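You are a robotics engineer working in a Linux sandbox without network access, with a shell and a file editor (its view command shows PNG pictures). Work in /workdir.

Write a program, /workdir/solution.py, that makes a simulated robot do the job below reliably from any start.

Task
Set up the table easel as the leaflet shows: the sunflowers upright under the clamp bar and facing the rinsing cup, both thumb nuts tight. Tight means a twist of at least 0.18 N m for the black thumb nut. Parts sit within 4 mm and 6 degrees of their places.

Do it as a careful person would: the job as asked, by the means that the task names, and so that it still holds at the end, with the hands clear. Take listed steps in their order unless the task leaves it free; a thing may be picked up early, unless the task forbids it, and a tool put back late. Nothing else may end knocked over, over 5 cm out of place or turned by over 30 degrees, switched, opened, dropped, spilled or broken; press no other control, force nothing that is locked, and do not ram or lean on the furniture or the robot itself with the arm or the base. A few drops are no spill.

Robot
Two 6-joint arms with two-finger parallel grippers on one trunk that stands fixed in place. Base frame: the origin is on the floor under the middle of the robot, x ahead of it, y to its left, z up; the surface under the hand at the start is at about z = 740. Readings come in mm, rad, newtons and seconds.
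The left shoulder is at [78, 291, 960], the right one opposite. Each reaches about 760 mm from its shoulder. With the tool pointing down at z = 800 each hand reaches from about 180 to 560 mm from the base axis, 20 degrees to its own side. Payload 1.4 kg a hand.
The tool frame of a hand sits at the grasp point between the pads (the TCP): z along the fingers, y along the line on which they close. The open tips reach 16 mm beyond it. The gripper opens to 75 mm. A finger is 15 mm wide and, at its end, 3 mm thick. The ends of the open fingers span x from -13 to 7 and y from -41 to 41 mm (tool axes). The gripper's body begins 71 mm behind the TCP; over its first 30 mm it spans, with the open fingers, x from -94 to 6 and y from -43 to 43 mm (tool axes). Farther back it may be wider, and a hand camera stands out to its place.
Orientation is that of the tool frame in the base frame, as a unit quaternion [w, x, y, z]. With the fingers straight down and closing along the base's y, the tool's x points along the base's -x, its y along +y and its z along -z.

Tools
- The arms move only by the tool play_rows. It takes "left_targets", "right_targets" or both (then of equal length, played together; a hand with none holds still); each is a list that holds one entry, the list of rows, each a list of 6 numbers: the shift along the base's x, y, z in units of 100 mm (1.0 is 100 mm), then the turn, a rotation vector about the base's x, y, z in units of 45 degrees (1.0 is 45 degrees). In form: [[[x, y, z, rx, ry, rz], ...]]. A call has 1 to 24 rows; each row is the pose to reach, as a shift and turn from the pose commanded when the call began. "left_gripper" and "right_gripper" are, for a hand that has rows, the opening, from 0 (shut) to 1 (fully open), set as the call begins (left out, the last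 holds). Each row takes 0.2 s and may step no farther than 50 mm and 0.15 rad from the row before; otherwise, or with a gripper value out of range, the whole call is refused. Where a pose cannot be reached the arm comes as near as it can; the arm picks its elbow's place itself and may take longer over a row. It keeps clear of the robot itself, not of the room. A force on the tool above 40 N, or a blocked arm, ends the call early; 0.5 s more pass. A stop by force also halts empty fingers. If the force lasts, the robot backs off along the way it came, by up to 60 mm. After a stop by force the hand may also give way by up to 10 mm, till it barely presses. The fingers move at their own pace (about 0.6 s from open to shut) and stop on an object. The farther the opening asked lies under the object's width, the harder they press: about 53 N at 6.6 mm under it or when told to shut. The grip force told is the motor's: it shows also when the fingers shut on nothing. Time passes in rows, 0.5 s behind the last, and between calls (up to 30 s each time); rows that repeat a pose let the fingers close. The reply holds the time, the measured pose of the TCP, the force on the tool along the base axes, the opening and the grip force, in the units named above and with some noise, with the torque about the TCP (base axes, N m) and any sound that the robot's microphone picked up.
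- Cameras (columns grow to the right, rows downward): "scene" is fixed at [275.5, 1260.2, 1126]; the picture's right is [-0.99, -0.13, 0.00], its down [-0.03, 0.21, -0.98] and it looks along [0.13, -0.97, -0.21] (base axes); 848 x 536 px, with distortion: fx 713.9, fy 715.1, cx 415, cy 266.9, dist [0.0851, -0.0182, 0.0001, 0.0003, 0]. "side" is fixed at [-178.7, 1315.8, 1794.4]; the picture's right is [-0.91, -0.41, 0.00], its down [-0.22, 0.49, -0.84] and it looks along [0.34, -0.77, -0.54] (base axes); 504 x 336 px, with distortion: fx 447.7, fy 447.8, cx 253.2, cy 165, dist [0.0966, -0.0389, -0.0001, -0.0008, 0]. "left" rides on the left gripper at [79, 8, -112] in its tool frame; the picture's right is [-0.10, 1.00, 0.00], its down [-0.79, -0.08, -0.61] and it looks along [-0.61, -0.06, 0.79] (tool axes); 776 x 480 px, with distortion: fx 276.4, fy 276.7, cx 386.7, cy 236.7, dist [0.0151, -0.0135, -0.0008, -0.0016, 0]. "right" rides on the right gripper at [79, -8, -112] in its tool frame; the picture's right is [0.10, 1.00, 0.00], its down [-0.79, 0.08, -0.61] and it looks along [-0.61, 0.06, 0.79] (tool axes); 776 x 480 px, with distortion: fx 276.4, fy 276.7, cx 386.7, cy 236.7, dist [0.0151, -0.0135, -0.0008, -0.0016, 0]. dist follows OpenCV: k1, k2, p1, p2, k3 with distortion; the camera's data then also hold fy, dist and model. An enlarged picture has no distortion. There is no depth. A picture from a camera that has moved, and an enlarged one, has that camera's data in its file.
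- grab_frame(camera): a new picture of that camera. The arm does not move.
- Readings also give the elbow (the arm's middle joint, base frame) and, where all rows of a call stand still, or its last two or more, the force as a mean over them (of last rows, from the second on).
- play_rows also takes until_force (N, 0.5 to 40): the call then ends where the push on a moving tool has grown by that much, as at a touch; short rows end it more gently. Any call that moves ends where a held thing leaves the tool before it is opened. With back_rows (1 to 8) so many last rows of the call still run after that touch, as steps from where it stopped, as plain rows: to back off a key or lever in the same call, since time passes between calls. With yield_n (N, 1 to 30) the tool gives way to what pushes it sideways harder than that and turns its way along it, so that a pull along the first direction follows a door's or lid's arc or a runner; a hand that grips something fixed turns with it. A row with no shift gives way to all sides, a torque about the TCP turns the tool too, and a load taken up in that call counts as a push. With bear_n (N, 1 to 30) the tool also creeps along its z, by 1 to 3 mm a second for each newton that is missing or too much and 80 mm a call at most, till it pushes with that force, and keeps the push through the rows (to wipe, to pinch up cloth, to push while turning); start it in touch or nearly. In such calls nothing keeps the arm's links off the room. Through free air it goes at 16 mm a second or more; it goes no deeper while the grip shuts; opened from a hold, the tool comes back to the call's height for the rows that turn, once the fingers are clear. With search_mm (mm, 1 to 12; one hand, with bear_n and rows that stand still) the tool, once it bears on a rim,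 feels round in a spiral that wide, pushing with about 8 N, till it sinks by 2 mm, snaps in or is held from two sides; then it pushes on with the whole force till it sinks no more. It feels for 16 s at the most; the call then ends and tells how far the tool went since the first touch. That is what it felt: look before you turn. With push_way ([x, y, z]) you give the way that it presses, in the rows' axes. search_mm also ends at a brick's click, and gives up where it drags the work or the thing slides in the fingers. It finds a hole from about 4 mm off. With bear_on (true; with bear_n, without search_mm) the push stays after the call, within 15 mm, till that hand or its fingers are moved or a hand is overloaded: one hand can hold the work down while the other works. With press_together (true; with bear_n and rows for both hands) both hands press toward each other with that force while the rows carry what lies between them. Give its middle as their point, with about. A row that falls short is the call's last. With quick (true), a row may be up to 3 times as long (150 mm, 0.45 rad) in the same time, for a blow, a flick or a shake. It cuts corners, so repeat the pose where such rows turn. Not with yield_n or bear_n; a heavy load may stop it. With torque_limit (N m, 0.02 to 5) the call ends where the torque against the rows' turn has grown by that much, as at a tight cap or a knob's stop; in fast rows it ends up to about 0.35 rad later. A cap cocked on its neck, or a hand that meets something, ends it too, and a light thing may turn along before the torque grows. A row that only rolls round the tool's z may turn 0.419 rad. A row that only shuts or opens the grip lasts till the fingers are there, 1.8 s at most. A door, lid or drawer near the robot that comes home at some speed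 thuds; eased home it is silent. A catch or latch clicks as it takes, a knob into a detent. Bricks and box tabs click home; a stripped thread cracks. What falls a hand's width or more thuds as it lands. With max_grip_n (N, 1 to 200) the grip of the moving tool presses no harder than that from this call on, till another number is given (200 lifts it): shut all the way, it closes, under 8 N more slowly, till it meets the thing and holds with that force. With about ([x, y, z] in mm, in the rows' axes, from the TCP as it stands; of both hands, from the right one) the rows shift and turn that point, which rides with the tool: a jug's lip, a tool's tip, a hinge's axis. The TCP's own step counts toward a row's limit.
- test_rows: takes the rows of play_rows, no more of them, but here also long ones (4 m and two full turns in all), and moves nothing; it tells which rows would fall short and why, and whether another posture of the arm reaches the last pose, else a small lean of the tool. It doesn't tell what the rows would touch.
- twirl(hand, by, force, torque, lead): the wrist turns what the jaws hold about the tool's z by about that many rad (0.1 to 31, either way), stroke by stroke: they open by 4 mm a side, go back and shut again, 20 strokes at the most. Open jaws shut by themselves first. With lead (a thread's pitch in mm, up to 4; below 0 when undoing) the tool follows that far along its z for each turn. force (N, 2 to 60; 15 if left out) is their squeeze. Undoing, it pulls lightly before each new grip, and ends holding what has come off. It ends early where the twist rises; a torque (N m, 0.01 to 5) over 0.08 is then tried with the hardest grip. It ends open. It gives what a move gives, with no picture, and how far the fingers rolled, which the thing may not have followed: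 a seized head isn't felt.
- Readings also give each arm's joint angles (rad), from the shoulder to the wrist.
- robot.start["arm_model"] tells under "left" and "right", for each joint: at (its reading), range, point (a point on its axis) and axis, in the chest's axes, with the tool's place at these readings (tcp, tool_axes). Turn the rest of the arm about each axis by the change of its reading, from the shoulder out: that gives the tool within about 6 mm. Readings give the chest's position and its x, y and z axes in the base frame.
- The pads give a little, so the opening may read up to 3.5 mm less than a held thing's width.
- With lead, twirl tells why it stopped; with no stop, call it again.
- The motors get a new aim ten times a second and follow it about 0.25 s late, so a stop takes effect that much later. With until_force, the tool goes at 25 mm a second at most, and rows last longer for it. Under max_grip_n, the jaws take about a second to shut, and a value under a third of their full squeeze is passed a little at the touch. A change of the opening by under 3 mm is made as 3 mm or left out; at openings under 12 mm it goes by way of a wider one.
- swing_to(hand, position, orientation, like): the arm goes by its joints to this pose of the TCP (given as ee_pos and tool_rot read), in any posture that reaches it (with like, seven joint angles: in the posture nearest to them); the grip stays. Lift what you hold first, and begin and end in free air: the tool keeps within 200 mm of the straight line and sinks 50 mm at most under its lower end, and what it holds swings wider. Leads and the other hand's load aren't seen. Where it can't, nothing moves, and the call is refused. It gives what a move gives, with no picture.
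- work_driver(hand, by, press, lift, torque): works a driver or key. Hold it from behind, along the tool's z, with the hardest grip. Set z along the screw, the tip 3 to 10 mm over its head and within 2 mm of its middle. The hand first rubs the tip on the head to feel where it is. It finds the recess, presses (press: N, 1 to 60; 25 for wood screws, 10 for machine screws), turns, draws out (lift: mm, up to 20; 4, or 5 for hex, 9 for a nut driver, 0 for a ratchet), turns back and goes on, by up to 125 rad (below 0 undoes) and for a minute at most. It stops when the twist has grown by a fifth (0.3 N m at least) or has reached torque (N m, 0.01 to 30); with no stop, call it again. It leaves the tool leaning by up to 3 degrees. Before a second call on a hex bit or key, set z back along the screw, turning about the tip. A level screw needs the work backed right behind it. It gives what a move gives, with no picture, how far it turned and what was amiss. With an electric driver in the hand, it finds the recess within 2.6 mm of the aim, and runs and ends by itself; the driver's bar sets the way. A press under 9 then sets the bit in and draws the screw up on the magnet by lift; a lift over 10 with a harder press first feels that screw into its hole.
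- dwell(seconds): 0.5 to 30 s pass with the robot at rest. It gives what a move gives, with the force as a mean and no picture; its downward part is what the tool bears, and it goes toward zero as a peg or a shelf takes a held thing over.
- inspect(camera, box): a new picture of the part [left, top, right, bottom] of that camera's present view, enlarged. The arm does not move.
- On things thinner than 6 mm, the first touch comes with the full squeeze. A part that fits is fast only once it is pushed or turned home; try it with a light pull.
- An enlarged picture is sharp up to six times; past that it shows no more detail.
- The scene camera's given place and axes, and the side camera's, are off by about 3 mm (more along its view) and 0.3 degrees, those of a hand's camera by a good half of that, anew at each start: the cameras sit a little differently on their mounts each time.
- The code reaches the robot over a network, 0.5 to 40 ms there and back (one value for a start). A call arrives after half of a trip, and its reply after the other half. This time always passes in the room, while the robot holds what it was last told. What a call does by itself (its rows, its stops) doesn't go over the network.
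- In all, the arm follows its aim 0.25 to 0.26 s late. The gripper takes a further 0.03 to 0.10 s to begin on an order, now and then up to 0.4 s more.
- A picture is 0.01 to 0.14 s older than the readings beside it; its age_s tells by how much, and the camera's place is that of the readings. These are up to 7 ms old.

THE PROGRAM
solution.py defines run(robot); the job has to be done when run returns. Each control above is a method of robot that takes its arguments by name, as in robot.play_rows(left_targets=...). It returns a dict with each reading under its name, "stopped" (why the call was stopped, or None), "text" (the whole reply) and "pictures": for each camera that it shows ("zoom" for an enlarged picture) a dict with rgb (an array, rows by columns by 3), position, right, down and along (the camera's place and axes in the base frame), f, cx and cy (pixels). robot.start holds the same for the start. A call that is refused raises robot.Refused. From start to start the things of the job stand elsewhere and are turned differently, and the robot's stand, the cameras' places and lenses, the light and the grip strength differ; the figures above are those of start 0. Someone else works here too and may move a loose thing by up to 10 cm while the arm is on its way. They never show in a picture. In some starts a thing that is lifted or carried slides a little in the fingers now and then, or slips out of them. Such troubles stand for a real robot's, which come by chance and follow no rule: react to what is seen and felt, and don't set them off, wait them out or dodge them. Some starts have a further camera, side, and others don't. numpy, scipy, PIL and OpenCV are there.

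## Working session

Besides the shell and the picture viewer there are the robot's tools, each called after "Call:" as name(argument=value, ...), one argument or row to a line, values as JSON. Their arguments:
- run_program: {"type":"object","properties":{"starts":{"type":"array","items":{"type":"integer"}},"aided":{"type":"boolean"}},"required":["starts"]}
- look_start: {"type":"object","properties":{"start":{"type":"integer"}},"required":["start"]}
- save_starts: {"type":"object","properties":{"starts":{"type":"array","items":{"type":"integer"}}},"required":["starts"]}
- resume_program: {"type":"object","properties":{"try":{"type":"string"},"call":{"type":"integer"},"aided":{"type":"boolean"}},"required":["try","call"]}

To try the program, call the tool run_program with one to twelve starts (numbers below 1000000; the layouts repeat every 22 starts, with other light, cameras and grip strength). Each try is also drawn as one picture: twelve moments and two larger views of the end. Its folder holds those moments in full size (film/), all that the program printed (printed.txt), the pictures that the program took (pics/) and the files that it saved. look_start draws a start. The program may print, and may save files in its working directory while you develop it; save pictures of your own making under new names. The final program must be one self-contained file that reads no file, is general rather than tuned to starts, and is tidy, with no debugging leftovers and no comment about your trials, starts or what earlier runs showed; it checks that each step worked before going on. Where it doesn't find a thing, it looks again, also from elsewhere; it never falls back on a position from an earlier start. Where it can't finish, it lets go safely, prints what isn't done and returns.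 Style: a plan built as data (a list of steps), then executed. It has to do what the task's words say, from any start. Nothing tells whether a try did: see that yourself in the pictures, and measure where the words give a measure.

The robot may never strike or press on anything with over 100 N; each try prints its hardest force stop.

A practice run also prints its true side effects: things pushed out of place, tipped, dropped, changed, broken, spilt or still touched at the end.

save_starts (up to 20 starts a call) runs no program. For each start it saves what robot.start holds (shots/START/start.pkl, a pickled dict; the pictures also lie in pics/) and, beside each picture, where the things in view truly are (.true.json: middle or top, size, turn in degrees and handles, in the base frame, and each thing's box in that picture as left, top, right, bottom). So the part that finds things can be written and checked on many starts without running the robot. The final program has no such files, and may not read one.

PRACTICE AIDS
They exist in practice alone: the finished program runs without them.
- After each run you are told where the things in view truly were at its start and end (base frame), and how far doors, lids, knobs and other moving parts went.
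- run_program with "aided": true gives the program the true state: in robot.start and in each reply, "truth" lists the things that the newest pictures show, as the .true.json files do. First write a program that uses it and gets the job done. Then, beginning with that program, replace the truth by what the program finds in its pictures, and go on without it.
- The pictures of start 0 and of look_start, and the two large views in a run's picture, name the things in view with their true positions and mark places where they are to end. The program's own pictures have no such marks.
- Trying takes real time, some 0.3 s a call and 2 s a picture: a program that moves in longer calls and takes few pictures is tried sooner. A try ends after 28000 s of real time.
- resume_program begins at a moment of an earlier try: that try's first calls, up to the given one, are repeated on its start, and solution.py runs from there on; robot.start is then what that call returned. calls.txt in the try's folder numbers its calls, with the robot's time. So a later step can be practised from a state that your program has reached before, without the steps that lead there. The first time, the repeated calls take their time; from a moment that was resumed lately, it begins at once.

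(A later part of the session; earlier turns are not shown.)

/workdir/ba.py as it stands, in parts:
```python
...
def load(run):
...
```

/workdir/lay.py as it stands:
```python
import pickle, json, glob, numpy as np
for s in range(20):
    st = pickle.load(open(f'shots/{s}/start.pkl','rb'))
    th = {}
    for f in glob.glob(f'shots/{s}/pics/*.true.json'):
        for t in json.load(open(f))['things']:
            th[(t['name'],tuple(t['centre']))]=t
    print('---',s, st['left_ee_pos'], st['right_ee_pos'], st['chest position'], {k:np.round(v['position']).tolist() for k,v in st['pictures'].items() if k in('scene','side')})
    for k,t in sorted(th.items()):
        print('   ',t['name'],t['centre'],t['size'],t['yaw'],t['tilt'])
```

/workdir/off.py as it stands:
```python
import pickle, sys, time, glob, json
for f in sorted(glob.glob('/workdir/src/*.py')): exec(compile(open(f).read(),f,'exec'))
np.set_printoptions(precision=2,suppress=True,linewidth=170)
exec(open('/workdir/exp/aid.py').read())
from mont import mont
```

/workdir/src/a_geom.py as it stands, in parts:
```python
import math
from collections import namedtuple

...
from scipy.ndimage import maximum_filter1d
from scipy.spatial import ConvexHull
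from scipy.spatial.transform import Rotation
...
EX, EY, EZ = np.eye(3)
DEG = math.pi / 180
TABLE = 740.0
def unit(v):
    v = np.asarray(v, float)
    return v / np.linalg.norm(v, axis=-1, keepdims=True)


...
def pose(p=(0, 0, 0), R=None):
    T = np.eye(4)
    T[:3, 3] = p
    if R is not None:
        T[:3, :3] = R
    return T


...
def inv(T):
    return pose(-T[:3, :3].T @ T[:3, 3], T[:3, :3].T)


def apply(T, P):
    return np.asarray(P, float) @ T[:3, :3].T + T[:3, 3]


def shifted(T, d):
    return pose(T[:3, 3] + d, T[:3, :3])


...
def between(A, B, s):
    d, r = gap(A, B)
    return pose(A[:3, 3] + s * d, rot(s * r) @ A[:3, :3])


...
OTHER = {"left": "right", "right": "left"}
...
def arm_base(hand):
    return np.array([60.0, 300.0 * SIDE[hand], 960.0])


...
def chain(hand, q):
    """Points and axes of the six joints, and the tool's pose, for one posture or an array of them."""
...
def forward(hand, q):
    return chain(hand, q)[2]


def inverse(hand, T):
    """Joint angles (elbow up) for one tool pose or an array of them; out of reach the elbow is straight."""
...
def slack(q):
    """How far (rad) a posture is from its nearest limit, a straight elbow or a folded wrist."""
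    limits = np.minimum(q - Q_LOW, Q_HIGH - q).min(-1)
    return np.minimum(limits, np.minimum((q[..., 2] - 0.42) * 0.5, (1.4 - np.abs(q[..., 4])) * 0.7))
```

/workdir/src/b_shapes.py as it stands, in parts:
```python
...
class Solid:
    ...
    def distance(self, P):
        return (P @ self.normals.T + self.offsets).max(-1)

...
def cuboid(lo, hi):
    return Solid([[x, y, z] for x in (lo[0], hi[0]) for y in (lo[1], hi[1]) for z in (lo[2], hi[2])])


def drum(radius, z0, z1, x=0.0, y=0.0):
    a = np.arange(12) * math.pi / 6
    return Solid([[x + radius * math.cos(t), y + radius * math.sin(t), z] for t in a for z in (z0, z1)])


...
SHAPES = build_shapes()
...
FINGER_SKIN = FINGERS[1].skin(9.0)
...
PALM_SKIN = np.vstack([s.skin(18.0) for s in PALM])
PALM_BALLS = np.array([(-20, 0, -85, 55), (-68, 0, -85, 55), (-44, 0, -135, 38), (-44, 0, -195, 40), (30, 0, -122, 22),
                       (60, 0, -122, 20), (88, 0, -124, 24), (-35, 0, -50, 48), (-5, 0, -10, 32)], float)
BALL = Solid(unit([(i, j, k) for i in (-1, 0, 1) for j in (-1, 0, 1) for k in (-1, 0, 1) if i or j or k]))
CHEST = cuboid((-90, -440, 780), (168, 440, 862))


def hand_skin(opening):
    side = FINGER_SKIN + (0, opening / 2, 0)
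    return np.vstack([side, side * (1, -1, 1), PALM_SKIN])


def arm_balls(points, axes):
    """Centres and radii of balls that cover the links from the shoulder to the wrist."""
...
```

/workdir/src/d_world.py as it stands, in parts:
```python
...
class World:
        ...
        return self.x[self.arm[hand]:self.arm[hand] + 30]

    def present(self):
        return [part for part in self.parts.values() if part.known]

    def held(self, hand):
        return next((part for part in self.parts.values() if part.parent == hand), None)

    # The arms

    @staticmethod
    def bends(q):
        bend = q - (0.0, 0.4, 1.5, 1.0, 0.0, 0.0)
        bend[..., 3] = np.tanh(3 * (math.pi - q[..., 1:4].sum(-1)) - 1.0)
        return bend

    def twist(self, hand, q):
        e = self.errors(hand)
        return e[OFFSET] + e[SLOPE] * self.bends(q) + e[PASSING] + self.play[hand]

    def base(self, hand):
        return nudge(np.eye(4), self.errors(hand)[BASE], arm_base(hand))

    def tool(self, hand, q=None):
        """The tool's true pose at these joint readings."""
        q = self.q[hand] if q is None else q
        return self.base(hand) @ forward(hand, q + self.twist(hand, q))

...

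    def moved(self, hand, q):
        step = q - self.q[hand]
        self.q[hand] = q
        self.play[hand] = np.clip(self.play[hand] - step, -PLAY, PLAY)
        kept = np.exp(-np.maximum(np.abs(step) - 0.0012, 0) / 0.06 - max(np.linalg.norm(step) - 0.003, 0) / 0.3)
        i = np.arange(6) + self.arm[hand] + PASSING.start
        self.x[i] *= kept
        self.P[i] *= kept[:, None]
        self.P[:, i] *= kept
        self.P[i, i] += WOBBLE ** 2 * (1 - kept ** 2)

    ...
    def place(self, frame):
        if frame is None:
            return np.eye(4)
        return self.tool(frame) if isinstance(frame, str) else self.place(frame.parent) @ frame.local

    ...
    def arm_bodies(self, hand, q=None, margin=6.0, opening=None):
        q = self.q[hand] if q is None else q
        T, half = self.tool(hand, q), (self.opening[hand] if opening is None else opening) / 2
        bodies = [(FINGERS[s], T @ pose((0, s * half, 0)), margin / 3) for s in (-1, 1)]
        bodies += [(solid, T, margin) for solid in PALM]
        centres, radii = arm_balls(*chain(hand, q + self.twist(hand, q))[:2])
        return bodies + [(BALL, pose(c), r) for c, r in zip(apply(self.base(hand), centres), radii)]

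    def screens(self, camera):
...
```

```bash
cd /workdir; cat exp/calib1.py; cat t_ekf.py; cat mock.py; cat mont.py; python3 lay.py; ls runs
```

```text
import pickle
MOUNT={h:pose((79,8*SIDE[h],-112),np.column_stack([unit([-0.10*SIDE[h],1,0]),unit([-0.79,-0.08*SIDE[h],-0.61]),unit([-0.61,-0.06*SIDE[h],0.79])])) for h in SIDE}
def readpose(r,h):
    w,x,y,z=r[h+'_tool_rot']
    return pose(r[h+'_ee_pos'],Rotation.from_quat([x,y,z,w]).as_matrix())
class Mv:
    def __init__(s,robot):
        s.robot=robot; s.r=robot.start
        s.cmd={h:readpose(s.r,h) for h in SIDE}
    def go(s,h,T,**kw):
        q0,q1=inverse(h,s.cmd[h]),inverse(h,T)
        n=2
        for _ in range(200):
            u=np.arange(n+1)/n; u=0.5*u+0.5*(3*u*u-2*u**3)
            P=[forward(h,q0+(q1-q0)*t) for t in u]
            g=[gap(a,b) for a,b in zip(P,P[1:])]
            if max(np.linalg.norm(d) for d,r in g)<48 and max(np.linalg.norm(r) for d,r in g)<0.145: break
            n+=1
        P=P[1:]
        while P:
            rows=[np.r_[d/100,r/(45*DEG)].tolist() for d,r in (gap(s.cmd[h],p) for p in P[:24])]
            s.r=s.robot.play_rows(**{h+'_targets':[rows]},**kw)
            if s.r['stopped']: print('STOP',s.r['stopped'])
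            s.cmd[h]=P[:24][-1]; P=P[24:]
def run(robot):
    rng=np.random.default_rng(1)
    m=Mv(robot); log=[]
    tr={}
    for t in robot.start['truth']: tr.setdefault(t['name'],t)
    def keep(kind,h,r):
        for k,p in r['pictures'].items():
            log.append(dict(kind=kind,hand=h,cam=k,pic=p,read={k:v for k,v in m.r.items() if k not in('pictures','text')},cmd=dict(m.cmd),truth=r.get('truth')))
    def zoom(cam,p,c,rad):
        Rc=np.array([p['right'],p['down'],p['along']]); v=Rc@(np.array(c)-p['position'])
        if v[2]<10: return None
        u=p['f']*v[:2]/v[2]+[p['cx'],p['cy']]; w=p['f']*rad/v[2]
        H,W=p['rgb'].shape[:2]
        box=[int(max(0,u[0]-w)),int(max(0,u[1]-w*.62)),int(min(W,u[0]+w)),int(min(H,u[1]+w*.62))]
        if box[2]-box[0]<16 or box[3]-box[1]<16: return None
        return robot.inspect(camera=cam,box=box)
    park={h:pose((200,560*SIDE[h],1000),tool_axes(0.9*SIDE[h],0.2)) for h in SIDE}
    for h in SIDE: m.go(h,park[h])
    for t in robot.start['truth']:
        r=zoom('scene',robot.start['pictures']['scene'],t['centre'],max(t['size'])*0.65+10)
        if r: keep('scenezoom',t['name'],r)
    foot=np.array(tr['easel foot']['centre'])
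    for h in SIDE:
        n=0
        m.go(h,pose((300,250*SIDE[h],1000),tool_axes(0,0.2)))
        for _ in range(20000):
            if n>=22: break
            p=np.array([rng.uniform(230,560),foot[1]+rng.uniform(-300,300),rng.uniform(900,1060)])
            R=rot(rng.normal(0,0.25,3))@tool_axes(rng.uniform(-2,2),rng.uniform(-0.2,0.9))
            T=pose(p,R); q=inverse(h,T)
            if slack(q)<0.1 or p[1]*SIDE[h]<-200: continue
            if p[1]<-200 and p[2]<950: continue
            v=apply(inv(T@MOUNT[h]),foot); uv=276*v[:2]/v[2]
            if v[2]<150 or abs(uv[0])>230 or not -190<uv[1]<-50: continue
            q0=inverse(h,m.cmd[h])
            pts=np.array([apply(forward(h,q0+(q-q0)*t),[[0,0,16],[100,0,-124],[-94,0,-65]]) for t in np.linspace(0,1,12)]).reshape(-1,3)
            if (pts[:,2]<np.where(pts[:,1]<-200,920,860)).any() or pts[:,0].max()>610 or pts[:,0].min()<130: continue
            m.go(h,T); n+=1
            r=robot.grab_frame(camera=h); keep('full',h,r)
            z=zoom(h,r['pictures'][h],foot,170)
            if z: keep('zoom',h,z)
        m.go(h,pose((300,250*SIDE[h],1000),tool_axes(0,0.2)))
        m.go(h,park[h])
    pickle.dump(dict(log=log,start={k:v for k,v in robot.start.items()}),open('log.pkl','wb'))
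exec(open('/workdir/off.py').read())
L=pickle.load(open(f'runs/{sys.argv[1]}/log.pkl','rb')); w=World(L['start'])
aid_init(w,[t for l in L['log'] for t in l['truth']])
ims=[]
for n,l in enumerate(L['log']):
    for h in SIDE: w.moved(h,joints_of(h,l['read'][h+'_joint angles']))
    cam='scene' if l['kind']=='scenezoom' else l['hand']; v=View(l['pic']); t=time.time()
    C=w.camera(cam); r=w.see(v,cam); a,b=gap(C,w.camera(cam))
    if n<3 or 11<=n<19 or 45<n<62: print(n,l['kind'],cam,f'{time.time()-t:.2f}s',np.linalg.norm(a).round(1),(np.linalg.norm(b)/DEG).round(2),{k:round(f.found,2) for k,f in r.items()})
    if n in (0,11,55,57): ims.append(overlay(w,v,cam))
for h in SIDE: e=w.errors(h); print(e[OFFSET]/DEG,e[BASE][:3],e[BASE][3:]/DEG,e[MOUNT][:3],np.sqrt(np.diag(w.P))[w.arm[h]+24:w.arm[h]+27])
for k,cam in ((0,'right'),):
    im=ims[-1]
    for s,T,g in w.arm_bodies(cam)[:3]:
        uv=w.lens[cam].project(apply(inv(w.camera(cam))@T,s.corners)); cv2.polylines(im,[cv2.convexHull(uv.astype(np.int32))],True,(255,255,0))
cv2.imwrite('v.png',mont(ims,2,700))
import pickle, json, glob, time, os, sys
import solution as S, numpy as np
class Mock:
    def __init__(s,n):
        s.start=pickle.load(open(f'/workdir/shots/{n}/start.pkl','rb'))
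        th={}
        for f in glob.glob(f'/workdir/shots/{n}/pics/*.true.json'):
            for t in json.load(open(f))['things']: th[(t['name'],tuple(t['centre']))]=t
        s.start['truth']=list(th.values()); s.n=0; s.rows=0
    def play_rows(s,**k):
        s.n+=1; s.rows+=len((k.get('left_targets') or k.get('right_targets'))[0]); return dict(s.start,stopped=None,pictures={})
    def grab_frame(s,camera): s.n+=1; return dict(pictures={camera:s.start['pictures'][camera]})
    def inspect(s,camera,box): s.n+=1; return dict(pictures={'zoom':s.start['pictures'][camera]})
os.chdir('/tmp')
for n in map(int,sys.argv[1:]):
    m=Mock(n); t=time.time(); S.run(m); print(n,m.n,m.rows,time.time()-t)
import pickle, numpy as np, cv2, sys
def mont(ims, cols, w=None):
    w = w or max(i.shape[1] for i in ims)
    ims=[cv2.resize(i,(w,int(i.shape[0]*w/i.shape[1])),interpolation=cv2.INTER_AREA) for i in ims]
    h=max(i.shape[0] for i in ims)
    rows=(len(ims)+cols-1)//cols
    out=np.zeros((rows*h,cols*w,3),np.uint8)
    for k,i in enumerate(ims):
        out[k//cols*h:k//cols*h+i.shape[0],k%cols*w:k%cols*w+w]=i
    return out
if __name__=='__main__':
    for cam in ['scene','left','right']:
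        ims=[]
        for s in range(20):
            st = pickle.load(open(f'shots/{s}/start.pkl','rb'))
            im=st['pictures'][cam]['rgb'][:,:,::-1].copy()
            cv2.putText(im,str(s),(10,40),0,1.2,(0,255,255),2)
            ims.append(im)
            if cam=='scene': print(s,[(k,v['rgb'].shape,v['f']) for k,v in st['pictures'].items()])
        cv2.imwrite(f'm_{cam}.png',mont(ims,4,480))
--- 0 [294.1, 158.1, 1024.7] [265.3, -457.1, 964.1] [0.0, 0.2, 960.1] {'scene': [276.0, 1260.0, 1126.0], 'side': [-179.0, 1316.0, 1794.0]}
    black thumb nut [296.0, 233.0, 747.0] [28.0, 28.0, 14.0] 144.0 0
    black thumb nut [305.0, 150.0, 747.0] [28.0, 28.0, 14.0] -152.0 0
    canvas block [433.0, -385.0, 749.0] [210.0, 60.0, 18.0] -106.0 0
    dark clamp bar [351.0, -131.0, 749.0] [164.0, 52.0, 18.0] -60.0 0
    easel foot [542.0, -96.0, 760.0] [220.0, 170.0, 40.0] -98.0 0
    easel head bar [441.0, 364.0, 747.0] [170.0, 24.0, 14.0] 48.0 0
    easel ledge [311.0, -426.0, 753.0] [216.0, 50.0, 26.0] 90.0 0
    easel upright [417.0, 58.0, 747.0] [26.0, 14.0, 259.0] -92.0 90
    easel upright [513.0, 146.0, 747.0] [26.0, 14.0, 259.0] -99.0 90
    rinsing cup [423.0, 242.0, 765.0] [48.0, 48.0, 50.0] -160.0 0
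    sunflower canvas [433.0, -385.0, 811.0] [180.0, 15.0, 130.0] -106.0 0
--- 1 [343.3, 194.9, 966.1] [281.6, -438.9, 1005.6] [-0.0, 0.1, 960.1] {'scene': [757.0, 1469.0, 1754.0], 'side': [11.0, 13.0, 2168.0]}
    black thumb nut [317.0, 276.0, 747.0] [28.0, 28.0, 14.0] 73.0 0
    black thumb nut [639.0, -1.0, 747.0] [28.0, 28.0, 14.0] -106.0 0
    canvas block [538.0, -328.0, 749.0] [210.0, 60.0, 18.0] -93.0 0
    dark clamp bar [421.0, -351.0, 749.0] [164.0, 52.0, 18.0] -119.0 0
    easel foot [450.0, -96.0, 760.0] [220.0, 170.0, 40.0] 176.0 0
    easel head bar [527.0, 380.0, 747.0] [170.0, 24.0, 14.0] -60.0 0
    easel ledge [688.0, -363.0, 753.0] [216.0, 50.0, 26.0] -62.0 0
    easel upright [411.0, 91.0, 747.0] [26.0, 14.0, 259.0] -73.0 90
    easel upright [411.0, 197.0, 747.0] [26.0, 14.0, 259.0] -87.0 90
    rinsing cup [598.0, 200.0, 765.0] [48.0, 48.0, 50.0] 103.0 0
    sunflower canvas [538.0, -328.0, 811.0] [180.0, 15.0, 130.0] -93.0 0
--- 2 [300.3, 257.0, 1002.8] [273.1, -25.6, 966.9] [0.1, -0.0, 959.9] {'scene': [161.0, 1315.0, 1112.0], 'side': [743.0, 545.0, 1710.0]}
    black thumb nut [321.0, 201.0, 747.0] [28.0, 28.0, 14.0] 146.0 0
    black thumb nut [708.0, 233.0, 747.0] [28.0, 28.0, 14.0] 80.0 0
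    dark clamp bar [467.0, -321.0, 749.0] [164.0, 52.0, 18.0] 86.0 0
    easel foot [522.0, 47.0, 760.0] [220.0, 170.0, 40.0] 175.0 0
    easel head bar [497.0, 490.0, 747.0] [170.0, 24.0, 14.0] 162.0 0
    easel ledge [354.0, -253.0, 753.0] [216.0, 50.0, 26.0] -95.0 0
    easel upright [490.0, 182.0, 747.0] [26.0, 14.0, 259.0] -94.0 90
    easel upright [490.0, 280.0, 747.0] [26.0, 14.0, 259.0] -92.0 90
    rinsing cup [364.0, 381.0, 765.0] [48.0, 48.0, 50.0] 77.0 0
    sunflower canvas [609.0, -300.0, 811.0] [180.0, 15.0, 130.0] -123.0 0
--- 3 [288.7, 422.3, 963.2] [316.0, -235.8, 1008.4] [-0.0, -0.1, 959.9] {'scene': [504.0, 780.0, 1436.0], 'side': [-88.0, -1527.0, 1810.0]}
    black rim ring [420.0, 700.0, 748.0] [159.0, 159.0, 16.0] -90.0 0
    black thumb nut [345.0, 158.0, 747.0] [28.0, 28.0, 14.0] -137.0 0
    black thumb nut [375.0, -91.0, 747.0] [28.0, 28.0, 14.0] -25.0 0
    dark clamp bar [416.0, -352.0, 749.0] [164.0, 52.0, 18.0] -168.0 0
    easel foot [549.0, -142.0, 760.0] [220.0, 170.0, 40.0] -48.0 0
    easel head bar [561.0, 183.0, 747.0] [170.0, 24.0, 14.0] -178.0 0
    easel ledge [480.0, -529.0, 753.0] [216.0, 50.0, 26.0] -94.0 0
    easel upright [499.0, 85.0, 747.0] [26.0, 14.0, 259.0] -90.0 90
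    easel upright [543.0, 31.0, 747.0] [26.0, 14.0, 259.0] -90.0 90
    rinsing cup [527.0, 308.0, 765.0] [48.0, 48.0, 50.0] 27.0 0
    sunflower canvas [611.0, -476.0, 811.0] [180.0, 15.0, 130.0] -116.0 0
--- 4 [290.1, 417.4, 962.9] [342.0, -198.0, 965.6] [-0.1, 0.0, 959.8] {'scene': [442.0, 651.0, 1573.0], 'side': [219.0, -731.0, 1573.0]}
    black rim ring [420.0, 700.0, 748.0] [159.0, 159.0, 16.0] -90.0 0
    black thumb nut [396.0, -126.0, 747.0] [28.0, 28.0, 14.0] -47.0 0
    black thumb nut [634.0, 346.0, 747.0] [28.0, 28.0, 14.0] 92.0 0
    dark clamp bar [513.0, -417.0, 749.0] [164.0, 52.0, 18.0] 60.0 0
    easel foot [559.0, -167.0, 760.0] [220.0, 170.0, 40.0] -106.0 0
    easel head bar [445.0, 159.0, 747.0] [170.0, 24.0, 14.0] -170.0 0
    easel ledge [379.0, -381.0, 753.0] [216.0, 50.0, 26.0] -78.0 0
    easel upright [489.0, 2.0, 747.0] [26.0, 14.0, 259.0] -92.0 90
    easel upright [539.0, 78.0, 747.0] [26.0, 14.0, 259.0] -102.0 90
    rinsing cup [444.0, 244.0, 765.0] [48.0, 48.0, 50.0] 6.0 0
    sunflower canvas [651.0, -453.0, 811.0] [180.0, 15.0, 130.0] -98.0 0
--- 5 [301.9, 147.3, 965.5] [269.0, -56.6, 965.0] [0.1, 0.3, 959.9] {'scene': [213.0, 854.0, 1181.0], 'side': [771.0, -488.0, 1665.0]}
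    black thumb nut [283.0, 308.0, 747.0] [28.0, 28.0, 14.0] 92.0 0
    black thumb nut [317.0, 393.0, 747.0] [28.0, 28.0, 14.0] 122.0 0
    dark clamp bar [433.0, -291.0, 749.0] [164.0, 52.0, 18.0] 118.0 0
    easel foot [441.0, -90.0, 760.0] [220.0, 170.0, 40.0] 174.0 0
    easel head bar [416.0, 250.0, 747.0] [170.0, 24.0, 14.0] 19.0 0
    easel ledge [312.0, -341.0, 753.0] [216.0, 50.0, 26.0] 86.0 0
    easel upright [433.0, 66.0, 747.0] [26.0, 14.0, 259.0] -102.0 90
    easel upright [511.0, 156.0, 747.0] [26.0, 14.0, 259.0] -83.0 90
    rinsing cup [566.0, 329.0, 765.0] [48.0, 48.0, 50.0] 174.0 0
    sunflower canvas [583.0, -333.0, 811.0] [180.0, 15.0, 130.0] -113.0 0
--- 6 [271.0, 449.5, 1010.4] [336.8, -207.1, 965.9] [0.1, 0.1, 960.0] {'scene': [578.0, 720.0, 1534.0], 'side': [-70.0, -774.0, 1434.0]}
    black rim ring [370.0, 700.0, 748.0] [159.0, 159.0, 16.0] -90.0 0
    black thumb nut [293.0, 180.0, 747.0] [28.0, 28.0, 14.0] 170.0 0
    black thumb nut [503.0, 344.0, 747.0] [28.0, 28.0, 14.0] 130.0 0
    canvas block [537.0, -454.0, 749.0] [210.0, 60.0, 18.0] -78.0 0
    dark clamp bar [402.0, -418.0, 749.0] [164.0, 52.0, 18.0] -104.0 0
    easel foot [407.0, -172.0, 760.0] [220.0, 170.0, 40.0] -22.0 0
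    easel head bar [421.0, 210.0, 747.0] [170.0, 24.0, 14.0] -66.0 0
    easel ledge [308.0, -459.0, 753.0] [216.0, 50.0, 26.0] 86.0 0
    easel upright [448.0, 62.0, 747.0] [26.0, 14.0, 259.0] -91.0 90
    easel upright [473.0, 11.0, 747.0] [26.0, 14.0, 259.0] -92.0 90
    leaflet [746.0, -133.0, 873.0] [420.0, 193.0, 265.0] -82.0 0
    rinsing cup [550.0, 174.0, 765.0] [48.0, 48.0, 50.0] -88.0 0
    sunflower canvas [537.0, -454.0, 811.0] [180.0, 15.0, 130.0] -78.0 0
--- 7 [237.9, 491.3, 1015.8] [281.3, -435.8, 964.3] [-0.0, 0.1, 959.9] {'scene': [770.0, 882.0, 1171.0], 'side': [-560.0, -946.0, 2071.0]}
    black rim ring [370.0, 800.0, 748.0] [159.0, 159.0, 16.0] -90.0 0
    black thumb nut [389.0, 331.0, 747.0] [28.0, 28.0, 14.0] 50.0 0
    black thumb nut [415.0, 409.0, 747.0] [28.0, 28.0, 14.0] 63.0 0
    canvas block [607.0, -353.0, 749.0] [210.0, 60.0, 18.0] -57.0 0
    dark clamp bar [447.0, -470.0, 749.0] [164.0, 52.0, 18.0] -77.0 0
    easel foot [534.0, -44.0, 760.0] [220.0, 170.0, 40.0] -110.0 0
    easel head bar [368.0, 252.0, 747.0] [170.0, 24.0, 14.0] 174.0 0
    easel ledge [325.0, -395.0, 753.0] [216.0, 50.0, 26.0] 80.0 0
    easel upright [449.0, 192.0, 747.0] [26.0, 14.0, 259.0] -89.0 90
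    easel upright [508.0, 127.0, 747.0] [26.0, 14.0, 259.0] -86.0 90
    rinsing cup [598.0, 353.0, 765.0] [48.0, 48.0, 50.0] -53.0 0
    sunflower canvas [607.0, -353.0, 811.0] [180.0, 15.0, 130.0] -57.0 0
--- 8 [307.9, 250.0, 965.1] [321.7, -97.1, 965.8] [-0.1, 0.2, 960.1] {'scene': [-13.0, -842.0, 1311.0], 'side': [-358.0, 1047.0, 2102.0]}
    black thumb nut [334.0, 322.0, 747.0] [28.0, 28.0, 14.0] 107.0 0
    black thumb nut [432.0, 359.0, 747.0] [28.0, 28.0, 14.0] -6.0 0
    canvas block [575.0, -308.0, 749.0] [210.0, 60.0, 18.0] -92.0 0
    dark clamp bar [377.0, -444.0, 749.0] [164.0, 52.0, 18.0] -59.0 0
    easel foot [536.0, -32.0, 760.0] [220.0, 170.0, 40.0] 77.0 0
    easel head bar [505.0, 453.0, 747.0] [170.0, 24.0, 14.0] 29.0 0
    easel ledge [339.0, -190.0, 753.0] [216.0, 50.0, 26.0] -77.0 0
    easel upright [445.0, 187.0, 747.0] [26.0, 14.0, 259.0] -82.0 90
    easel upright [449.0, 125.0, 747.0] [26.0, 14.0, 259.0] -90.0 90
    rinsing cup [636.0, 223.0, 765.0] [48.0, 48.0, 50.0] 164.0 0
    sunflower canvas [575.0, -308.0, 811.0] [180.0, 15.0, 130.0] -92.0 0
--- 9 [264.6, 458.6, 1022.4] [349.6, -182.0, 965.6] [-0.2, -0.1, 959.9] {'scene': [288.0, -967.0, 1147.0], 'side': [-116.0, 506.0, 1997.0]}
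    black rim ring [420.0, 700.0, 748.0] [159.0, 159.0, 16.0] -90.0 0
    black thumb nut [339.0, -174.0, 747.0] [28.0, 28.0, 14.0] 122.0 0
    black thumb nut [517.0, 256.0, 747.0] [28.0, 28.0, 14.0] -117.0 0
    canvas block [632.0, -372.0, 749.0] [210.0, 60.0, 18.0] -102.0 0
    dark clamp bar [502.0, -378.0, 749.0] [164.0, 52.0, 18.0] -84.0 0
    easel foot [556.0, -105.0, 760.0] [220.0, 170.0, 40.0] -6.0 0
    easel head bar [481.0, 146.0, 747.0] [170.0, 24.0, 14.0] -7.0 0
    easel ledge [366.0, -391.0, 753.0] [216.0, 50.0, 26.0] 79.0 0
    easel upright [537.0, 90.0, 747.0] [26.0, 14.0, 259.0] -91.0 90
    easel upright [553.0, 29.0, 747.0] [26.0, 14.0, 259.0] -90.0 90
    rinsing cup [745.0, 146.0, 765.0] [48.0, 48.0, 50.0] 38.0 0
    sunflower canvas [632.0, -372.0, 811.0] [180.0, 15.0, 130.0] -102.0 0
--- 10 [275.1, 187.2, 1024.0] [297.5, -397.3, 963.7] [0.1, -0.0, 959.9] {'scene': [-67.0, 827.0, 1143.0], 'side': [-541.0, 1587.0, 2154.0]}
    black thumb nut [405.0, 419.0, 747.0] [28.0, 28.0, 14.0] 4.0 0
    black thumb nut [538.0, 354.0, 747.0] [28.0, 28.0, 14.0] -45.0 0
    canvas block [546.0, -279.0, 749.0] [210.0, 60.0, 18.0] -102.0 0
    dark clamp bar [436.0, -303.0, 749.0] [164.0, 52.0, 18.0] 96.0 0
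    easel foot [486.0, 19.0, 760.0] [220.0, 170.0, 40.0] -170.0 0
    easel head bar [305.0, 348.0, 747.0] [170.0, 24.0, 14.0] -161.0 0
    easel ledge [304.0, -120.0, 753.0] [216.0, 50.0, 26.0] 90.0 0
    easel upright [392.0, 249.0, 747.0] [26.0, 14.0, 259.0] -87.0 90
    easel upright [422.0, 165.0, 747.0] [26.0, 14.0, 259.0] -92.0 90
    rinsing cup [307.0, 454.0, 765.0] [48.0, 48.0, 50.0] 100.0 0
    sunflower canvas [546.0, -279.0, 811.0] [180.0, 15.0, 130.0] -102.0 0
--- 11 [346.6, 188.6, 965.6] [305.6, -133.6, 965.8] [0.0, -0.0, 959.9] {'scene': [-47.0, -782.0, 1082.0], 'side': [221.0, 484.0, 1695.0]}
    black thumb nut [410.0, 229.0, 747.0] [28.0, 28.0, 14.0] 81.0 0
    black thumb nut [467.0, 222.0, 747.0] [28.0, 28.0, 14.0] 117.0 0
    dark clamp bar [528.0, -394.0, 749.0] [164.0, 52.0, 18.0] -82.0 0
    easel foot [610.0, -94.0, 760.0] [220.0, 170.0, 40.0] 105.0 0
    easel head bar [551.0, 406.0, 747.0] [170.0, 24.0, 14.0] -148.0 0
    easel ledge [427.0, -317.0, 753.0] [216.0, 50.0, 26.0] -95.0 0
    easel upright [549.0, 135.0, 747.0] [26.0, 14.0, 259.0] -90.0 90
    easel upright [567.0, 90.0, 747.0] [26.0, 14.0, 259.0] -89.0 90
    rinsing cup [540.0, 293.0, 765.0] [48.0, 48.0, 50.0] 170.0 0
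    sunflower canvas [684.0, -417.0, 811.0] [180.0, 15.0, 130.0] -120.0 0
--- 12 [262.3, 461.5, 963.0] [300.7, -144.0, 994.4] [-0.1, -0.1, 960.2] {'scene': [378.0, -1278.0, 1436.0], 'side': [479.0, 641.0, 1655.0]}
    black rim ring [420.0, 750.0, 748.0] [159.0, 159.0, 16.0] -90.0 0
    black thumb nut [373.0, 213.0, 747.0] [28.0, 28.0, 14.0] -158.0 0
    black thumb nut [467.0, 276.0, 747.0] [28.0, 28.0, 14.0] -144.0 0
    dark clamp bar [530.0, -393.0, 749.0] [164.0, 52.0, 18.0] -89.0 0
    easel foot [510.0, -119.0, 760.0] [220.0, 170.0, 40.0] -120.0 0
    easel head bar [519.0, 209.0, 747.0] [170.0, 24.0, 14.0] 4.0 0
    easel ledge [397.0, -421.0, 753.0] [216.0, 50.0, 26.0] -80.0 0
    easel upright [483.0, 143.0, 747.0] [26.0, 14.0, 259.0] -89.0 90
    easel upright [494.0, 68.0, 747.0] [26.0, 14.0, 259.0] -89.0 90
    rinsing cup [675.0, 223.0, 765.0] [48.0, 48.0, 50.0] -152.0 0
    sunflower canvas [637.0, -415.0, 811.0] [180.0, 15.0, 130.0] -78.0 0
--- 13 [274.7, 442.4, 961.1] [339.0, -203.0, 964.8] [0.1, 0.1, 960.0] {'scene': [619.0, 739.0, 1490.0], 'side': [191.0, -897.0, 1454.0]}
    black rim ring [320.0, 700.0, 748.0] [159.0, 159.0, 16.0] -90.0 0
    black thumb nut [257.0, 285.0, 747.0] [28.0, 28.0, 14.0] -3.0 0
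    black thumb nut [362.0, 246.0, 747.0] [28.0, 28.0, 14.0] -34.0 0
    canvas block [505.0, -478.0, 749.0] [210.0, 60.0, 18.0] -93.0 0
    dark clamp bar [397.0, -436.0, 749.0] [164.0, 52.0, 18.0] -76.0 0
    easel foot [440.0, -172.0, 760.0] [220.0, 170.0, 40.0] -106.0 0
    easel head bar [491.0, 199.0, 747.0] [170.0, 24.0, 14.0] -170.0 0
    easel ledge [295.0, -470.0, 753.0] [216.0, 50.0, 26.0] 83.0 0
    easel upright [416.0, 15.0, 747.0] [26.0, 14.0, 259.0] -84.0 90
    easel upright [448.0, 120.0, 747.0] [26.0, 14.0, 259.0] -96.0 90
    leaflet [705.0, -290.0, 873.0] [420.0, 193.0, 265.0] -90.0 0
    rinsing cup [609.0, 11.0, 765.0] [48.0, 48.0, 50.0] 79.0 0
    sunflower canvas [505.0, -478.0, 811.0] [180.0, 15.0, 130.0] -93.0 0
--- 14 [309.1, 133.2, 965.3] [315.6, -114.9, 965.2] [-0.1, -0.1, 959.9] {'scene': [168.0, -948.0, 1202.0], 'side': [711.0, -692.0, 1579.0]}
    black thumb nut [547.0, 233.0, 747.0] [28.0, 28.0, 14.0] 130.0 0
    black thumb nut [566.0, -45.0, 747.0] [28.0, 28.0, 14.0] -58.0 0
    dark clamp bar [427.0, -415.0, 749.0] [164.0, 52.0, 18.0] -110.0 0
    easel foot [405.0, -114.0, 760.0] [220.0, 170.0, 40.0] 86.0 0
    easel head bar [454.0, 356.0, 747.0] [170.0, 24.0, 14.0] 44.0 0
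    easel ledge [278.0, -404.0, 753.0] [216.0, 50.0, 26.0] 81.0 0
    easel upright [412.0, 41.0, 747.0] [26.0, 14.0, 259.0] -90.0 90
    easel upright [436.0, 147.0, 747.0] [26.0, 14.0, 259.0] -90.0 90
    leaflet [719.0, -56.0, 873.0] [420.0, 193.0, 265.0] -89.0 0
    rinsing cup [314.0, 348.0, 765.0] [48.0, 48.0, 50.0] -30.0 0
    sunflower canvas [608.0, -396.0, 811.0] [180.0, 15.0, 130.0] -110.0 0
--- 15 [273.8, -22.4, 968.8] [303.2, -317.9, 965.0] [-0.0, -0.0, 960.0] {'scene': [682.0, 461.0, 1458.0], 'side': [72.0, -940.0, 1458.0]}
    black thumb nut [240.0, 158.0, 747.0] [28.0, 28.0, 14.0] -131.0 0
    black thumb nut [529.0, -63.0, 747.0] [28.0, 28.0, 14.0] 13.0 0
    canvas block [488.0, -584.0, 749.0] [210.0, 60.0, 18.0] -54.0 0
    dark clamp bar [254.0, -309.0, 749.0] [164.0, 52.0, 18.0] 77.0 0
    easel foot [463.0, -251.0, 760.0] [220.0, 170.0, 40.0] 175.0 0
    easel head bar [496.0, 98.0, 747.0] [170.0, 24.0, 14.0] 74.0 0
    easel ledge [336.0, -541.0, 753.0] [216.0, 50.0, 26.0] 80.0 0
    easel upright [365.0, -60.0, 747.0] [26.0, 14.0, 259.0] -90.0 90
    easel upright [420.0, -111.0, 747.0] [26.0, 14.0, 259.0] -89.0 90
    rinsing cup [236.0, -152.0, 765.0] [48.0, 48.0, 50.0] -89.0 0
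    sunflower canvas [488.0, -584.0, 811.0] [180.0, 15.0, 130.0] -54.0 0
--- 16 [310.4, 122.0, 966.2] [260.1, -80.2, 1000.0] [0.1, 0.1, 959.9] {'scene': [84.0, 1194.0, 1176.0], 'side': [66.0, -724.0, 1618.0]}
    black thumb nut [572.0, 196.0, 747.0] [28.0, 28.0, 14.0] 70.0 0
    black thumb nut [657.0, 289.0, 747.0] [28.0, 28.0, 14.0] 120.0 0
    canvas block [485.0, -357.0, 749.0] [210.0, 60.0, 18.0] -101.0 0
    dark clamp bar [322.0, -450.0, 749.0] [164.0, 52.0, 18.0] -68.0 0
    easel foot [472.0, -86.0, 760.0] [220.0, 170.0, 40.0] -99.0 0
    easel head bar [294.0, 279.0, 747.0] [170.0, 24.0, 14.0] 115.0 0
    easel ledge [277.0, -188.0, 753.0] [216.0, 50.0, 26.0] -88.0 0
    easel upright [341.0, 77.0, 747.0] [26.0, 14.0, 259.0] -88.0 90
    easel upright [454.0, 139.0, 747.0] [26.0, 14.0, 259.0] -86.0 90
    rinsing cup [416.0, 326.0, 765.0] [48.0, 48.0, 50.0] -120.0 0
    sunflower canvas [485.0, -357.0, 811.0] [180.0, 15.0, 130.0] -101.0 0
--- 17 [350.4, 179.9, 964.5] [307.2, -127.5, 965.0] [0.1, 0.1, 960.3] {'scene': [106.0, 838.0, 1076.0], 'side': [776.0, -690.0, 1619.0]}
    black thumb nut [330.0, -79.0, 747.0] [28.0, 28.0, 14.0] -78.0 0
    black thumb nut [488.0, 265.0, 747.0] [28.0, 28.0, 14.0] -29.0 0
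    dark clamp bar [295.0, -214.0, 749.0] [164.0, 52.0, 18.0] -101.0 0
    easel foot [492.0, -147.0, 760.0] [220.0, 170.0, 40.0] -111.0 0
    easel head bar [367.0, 351.0, 747.0] [170.0, 24.0, 14.0] 176.0 0
    easel ledge [370.0, -417.0, 753.0] [216.0, 50.0, 26.0] 52.0 0
    easel upright [438.0, 32.0, 747.0] [26.0, 14.0, 259.0] -89.0 90
    easel upright [472.0, 128.0, 747.0] [26.0, 14.0, 259.0] -68.0 90
    leaflet [737.0, -150.0, 873.0] [420.0, 193.0, 265.0] -92.0 0
    rinsing cup [642.0, 310.0, 765.0] [48.0, 48.0, 50.0] -104.0 0
    sunflower canvas [531.0, -471.0, 811.0] [180.0, 15.0, 130.0] -87.0 0
--- 18 [322.4, 228.4, 964.8] [265.9, -68.3, 965.2] [-0.1, -0.1, 959.8] {'scene': [-59.0, 1534.0, 1169.0], 'side': [187.0, 621.0, 1530.0]}
    black thumb nut [295.0, 350.0, 747.0] [28.0, 28.0, 14.0] 28.0 0
    black thumb nut [386.0, 298.0, 747.0] [28.0, 28.0, 14.0] -177.0 0
    dark clamp bar [390.0, -473.0, 749.0] [164.0, 52.0, 18.0] 138.0 0
    easel foot [551.0, -60.0, 760.0] [220.0, 170.0, 40.0] -71.0 0
    easel head bar [616.0, 291.0, 747.0] [170.0, 24.0, 14.0] 31.0 0
    easel ledge [327.0, -175.0, 753.0] [216.0, 50.0, 26.0] -73.0 0
    easel upright [404.0, 120.0, 747.0] [26.0, 14.0, 259.0] -88.0 90
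    easel upright [479.0, 189.0, 747.0] [26.0, 14.0, 259.0] -95.0 90
    rinsing cup [465.0, 266.0, 765.0] [48.0, 48.0, 50.0] -174.0 0
    sunflower canvas [575.0, -368.0, 811.0] [180.0, 15.0, 130.0] -107.0 0
--- 19 [271.4, 48.2, 965.9] [295.1, -262.7, 965.1] [-0.0, 0.1, 960.1] {'scene': [-14.0, 775.0, 2261.0], 'side': [206.0, 336.0, 1693.0]}
    black thumb nut [347.0, 244.0, 747.0] [28.0, 28.0, 14.0] 118.0 0
    black thumb nut [373.0, 125.0, 747.0] [28.0, 28.0, 14.0] 0.0 0
    canvas block [649.0, -394.0, 749.0] [210.0, 60.0, 18.0] -83.0 0
    dark clamp bar [476.0, -449.0, 749.0] [164.0, 52.0, 18.0] 87.0 0
    easel foot [429.0, -243.0, 760.0] [220.0, 170.0, 40.0] 11.0 0
    easel head bar [610.0, -144.0, 747.0] [170.0, 24.0, 14.0] -88.0 0
    easel ledge [364.0, -522.0, 753.0] [216.0, 50.0, 26.0] -85.0 0
    easel upright [447.0, -22.0, 747.0] [26.0, 14.0, 259.0] -95.0 90
    easel upright [485.0, 61.0, 747.0] [26.0, 14.0, 259.0] -87.0 90
    rinsing cup [646.0, 230.0, 765.0] [48.0, 48.0, 50.0] -27.0 0
    sunflower canvas [649.0, -394.0, 811.0] [180.0, 15.0, 130.0] -83.0 0
002_start0
003_start11
004_start0
005_start0
005_start16
005_start5
006_start0
006_start16
006_start5
```

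View /workdir/start0/pics/000_scene.png

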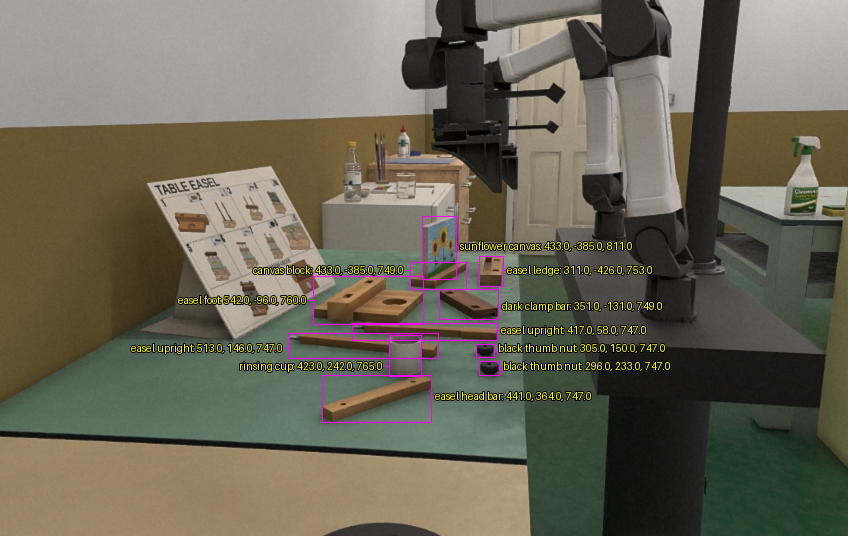

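Call:
look_start(
  start=5,
)

```text
time: 0.0
left_ee_pos: [301.9, 147.3, 965.5]
left_tool_rot: [0.008, 0.003, 1.0, 0.002]
left_contact_force: [0.8, -0.2, -0.2]
left_ft_torque: [-0.01, 0.01, 0.0]
left_width: 74.9
left_grasp_force: 0.1
left_joint angles: [0.496, 0.188, 0.0, 1.674, 1.267, 1.581, 0.492]
left_elbow: [121.1, 267.0, 1219.0]
right_ee_pos: [269.0, -56.6, 965.0]
right_tool_rot: [0.007, -0.002, 1.0, 0.001]
right_contact_force: [-0.7, -0.4, 0.2]
right_ft_torque: [-0.04, -0.03, 0.02]
right_width: 74.9
right_grasp_force: 0.0
right_joint angles: [0.77, 0.293, 0.0, 1.545, 1.292, 1.58, 0.766]
right_elbow: [128.8, -232.9, 1213.0]
chest position: [0.1, 0.3, 959.9]
chest axes: [[1.0, 0.0, 0.0], [0.0, 1.0, 0.0], [0.0, 0.0, 1.0]]
pictures: runs/007_start5/pics/000_scene.png, runs/007_start5/pics/000_right.png, runs/007_start5/pics/000_left.png, runs/007_start5/pics/000_side.png
```

View /workdir/runs/007_start5/pics/000_side.png

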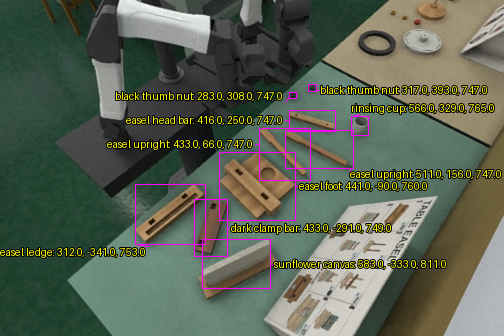

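```bash
cd /workdir; python3 - <<'EOF'
import re
p='src/a_geom.py'; s=open(p).read()
s=s.replace('''def apply(T, P):
    return np.asarray(P, float) @ T[:3, :3].T + T[:3, 3]
''','''def apply(T, P):
    return np.asarray(P, float) @ T[..., :3, :3].swapaxes(-1, -2) + (T[:3, 3] if T.ndim == 2 else T[:, None, :3, 3])
''')
s=s.replace('''def shifted(T, d):
    return pose(T[:3, 3] + d, T[:3, :3])
''','''def shifted(T, d):
    return pose(d) @ T
''')
open(p,'w').write(s)
p='src/b_shapes.py'; s=open(p).read()
s=s.replace('''CHEST = cuboid((-90, -440, 780), (168, 440, 862))
''','''CHEST = cuboid((-90, -440, 780), (168, 440, 862))
TRUNK = [CHEST, drum(55, 860, 1800), drum(50, 860, 970, 60, 300), drum(50, 860, 970, 60, -300)]
SURROUNDINGS = [cuboid((150, 690, 700), (1200, 1200, 1020)), cuboid((150, -1300, 700), (1200, -800, 1100))]
''')
open(p,'w').write(s)
EOF
cat > src/e_space.py <<'EOF'
# ---------------------------------------------------------------- room to move

CRUISE = 22.0
JOINT_COST = np.array([1.6, 1.4, 1.2, 0.9, 0.9, 0.7])


class Space:
    """What one arm, with this opening and this load, has to keep clear of.

    `load` is a list of (shape, pose in the tool's frame); `scene` maps parts to their poses.
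    """

    def __init__(self, world, hand, opening, load=(), scene=None, alone=False, upright=False):
        self.world, self.hand, self.load, self.upright = world, hand, list(load), upright
        if scene is None:
            scene = {part: world.place(part) for part in world.present() if world.carrier(part) != hand}
        skin = hand_skin(opening)
        self.own = len(skin)
        self.points = np.vstack([skin] + [apply(local, shape.skin) for shape, local in load])
        self.spare = np.zeros(len(self.points))
        self.spare[:self.own] = np.clip(-0.07 * skin[:, 2], 0.0, 7.0)
        self.centre = (self.points.min(0) + self.points.max(0)) / 2
        self.radius = np.linalg.norm(self.points - self.centre, axis=1).max() + 40.0
        self.bodies = [(solid, inv(T), 8.0 if part.kind == "leaflet" else 0.0)
                       for part, T in scene.items() for solid in part.shape.solids]
        self.bodies += [(solid, np.eye(4), 5.0) for solid in TRUNK + SURROUNDINGS]
        self.other = None if alone else world.balls(OTHER[hand])

    def clearance(self, q):
        """The least gap (mm, 40 at most) for each posture in the array q."""
        T = self.world.tool(self.hand, q)
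        P, centre = apply(T, self.points), apply(T, self.centre[None])[:, 0]
        balls, radii = self.world.balls(self.hand, q, palm=False)
        gaps = np.minimum((P[..., 2] - self.spare).min(1), (balls[..., 2] - radii).min(1) - 8.0) - TABLE
        for solid, back, extra in self.bodies:
            near = solid.distance(apply(back, centre)) < self.radius
            if near.any():
                distances = solid.distance(apply(back, P[near])) - self.spare - extra
                gaps[near] = np.minimum(gaps[near], distances.min(1))
            gaps = np.minimum(gaps, (solid.distance(apply(back, balls[:, 3:])) - radii[3:]).min(1) - 6.0 - extra)
        gaps = np.minimum(gaps, self.gap_to_balls(P[:, :self.own:3], balls[:, :5], radii[:5]) + 5.0)
        if self.load:
            gaps = np.minimum(gaps, self.gap_to_balls(P[:, self.own::2], balls[:, :12], radii[:12]))
        if self.other is not None:
            centres, sizes = self.other
            gaps = np.minimum(gaps, self.gap_to_balls(P[:, ::2], centres[None], sizes) - 8.0)
            apart = np.linalg.norm(balls[:, :, None] - centres, axis=-1) - radii[:, None] - sizes
            gaps = np.minimum(gaps, apart.min((1, 2)) - 8.0)
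        if self.upright:
            gaps[(T @ self.load[0][1])[:, 2, 2] < math.cos(14 * DEG)] = -1.0
        return np.minimum(gaps, 40.0)

    @staticmethod
    def gap_to_balls(P, centres, radii):
        squares = (P * P).sum(-1)[..., None] - 2 * P @ centres.swapaxes(1, 2) + (centres * centres).sum(-1)[:, None]
        return (np.sqrt(np.maximum(squares.min(1), 0.0)) - radii).min(1)

    def route(self, start, goal):
        """Postures that lead from start to goal by free straight stretches in joint space, or None."""
        ends = np.array([start, goal])
        tight = np.minimum(self.clearance(ends), CRUISE) - 2.0

        def free(a, b):
            q = np.linspace(a, b, int(np.linalg.norm((b - a) * JOINT_COST) / 0.07) + 3)
            away = np.linalg.norm((q[:, None] - ends) * JOINT_COST, axis=-1)
            need = np.minimum((tight + 35.0 * away).min(1), CRUISE - 2.0)
            return all((self.clearance(q[k::3]) >= need[k::3]).all() for k in range(3))

        if free(start, goal):
            return [start, goal]
        rng = np.random.default_rng(0)
        for count in (60, 300):
            nodes = np.vstack([ends, self.waypoints(ends, count, rng)])
            cost = np.linalg.norm((nodes[:, None] - nodes) * JOINT_COST, axis=-1) + 0.25
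            cost[0, 1] = cost[1, 0] = 0.0
            checked = set()
            for _ in range(count):
                before = dijkstra(cost, indices=0, return_predecessors=True)[1]
                if before[1] < 0:
                    break
                way = [1]
                for _ in nodes:
                    way += [before[way[-1]]] if way[-1] else []
                for a, b in zip(way, way[1:]):
                    if (a, b) not in checked and not free(nodes[a], nodes[b]):
                        cost[a, b] = cost[b, a] = 0.0
                        break
                    checked.add((a, b))
                else:
                    return list(nodes[way[::-1]])
        return None

    def waypoints(self, ends, count, rng):
        A, B = forward(self.hand, ends)
        poses = [shifted(T, d) for T in (A, B) for h in (0, 50, 110, 180)
                 for d in (h * EZ + 1e-3, h * EZ - 90 * unit((T[:3, 3] - arm_base(self.hand)) * (1, 1, 0) + 1e-6),
                           h * EZ - 70 * T[:3, 2])]
        q = [inverse(self.hand, np.array(poses))]
        s = rng.random((count, 1))
        middle = ends[0] + s * (ends[1] - ends[0])
        if not self.upright:
            q.append(middle + rng.normal(0, 0.55, (count, 6)) * rng.random((count, 1)) + (0, -0.3, 0, 0, 0, 0))
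        poses = [pose(between(A, B, t)[:3, 3] + rng.normal((-30, 0, 70), 70), between(A, B, rng.random())[:3, :3])
                 for t in s[:, 0]]
        q = np.vstack(q + [inverse(self.hand, np.array(poses))])
        q = q[slack(q) > 0.03]
        gaps = np.concatenate([self.clearance(part) for part in np.array_split(q, len(q) // 40 + 1)]) if len(q) else q[:, 0]
        return q[gaps >= CRUISE]
EOF
python3 - <<'EOF'
p='/workdir/src/a_geom.py'; s=open(p).read()
s=s.replace("from scipy.spatial import ConvexHull","from scipy.sparse.csgraph import dijkstra\nfrom scipy.spatial import ConvexHull")
s=s.replace("import math\n","import copy\nimport math\n")
open(p,'w').write(s)
p='/workdir/src/d_world.py'; s=open(p).read()
s=s.replace('''    # The arms

''','''    def carrier(self, part):
        """The hand that carries a part, by itself or by what it sits on; None if it stands on the table."""
        return self.carrier(part.parent) if isinstance(part.parent, Part) else part.parent

    # The arms

''')
s=s.replace('''    def moved(self, hand, q):''','''    def balls(self, hand, q=None, palm=True):
        """Centres and radii of balls that cover an arm."""
        q = self.q[hand] if q is None else q
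        points, axes, T = chain(hand, q + self.twist(hand, q))
        centres, radii = arm_balls(points, axes)
        if palm:
            centres, radii = np.vstack([centres, apply(T, PALM_BALLS[:, :3])]), np.r_[radii, PALM_BALLS[:, 3]]
        return apply(self.base(hand), centres), radii

    def moved(self, hand, q):''')
s=s.replace('''        centres, radii = arm_balls(*chain(hand, q + self.twist(hand, q))[:2])
        return bodies + [(BALL, pose(c), r) for c, r in zip(apply(self.base(hand), centres), radii)]
''','''        return bodies + [(BALL, pose(c), r) for c, r in zip(*self.balls(hand, q, palm=False))]
''')
open(p,'w').write(s)
EOF
grep -n "BALL = " src/b_shapes.py; python3 - <<'EOF'
exec(open('/workdir/off.py').read())
print(len(FINGER_SKIN),len(PALM_SKIN),{k:len(s.skin) for k,s in SHAPES.items()})
print(BALL.offsets[:5], BALL.radius, len(BALL.offsets))
EOF
```

```text
185:BALL = Solid(unit([(i, j, k) for i in (-1, 0, 1) for j in (-1, 0, 1) for k in (-1, 0, 1) if i or j or k]))
216 284 {'foot': 882, 'post': 214, 'ledge': 258, 'clamp': 186, 'head': 102, 'cup': 106, 'nut': 55, 'leaflet': 3308, 'canvas': 498, 'block': 346}
[-0.89 -0.89 -0.89 -0.89 -0.89] 1.0 48
```

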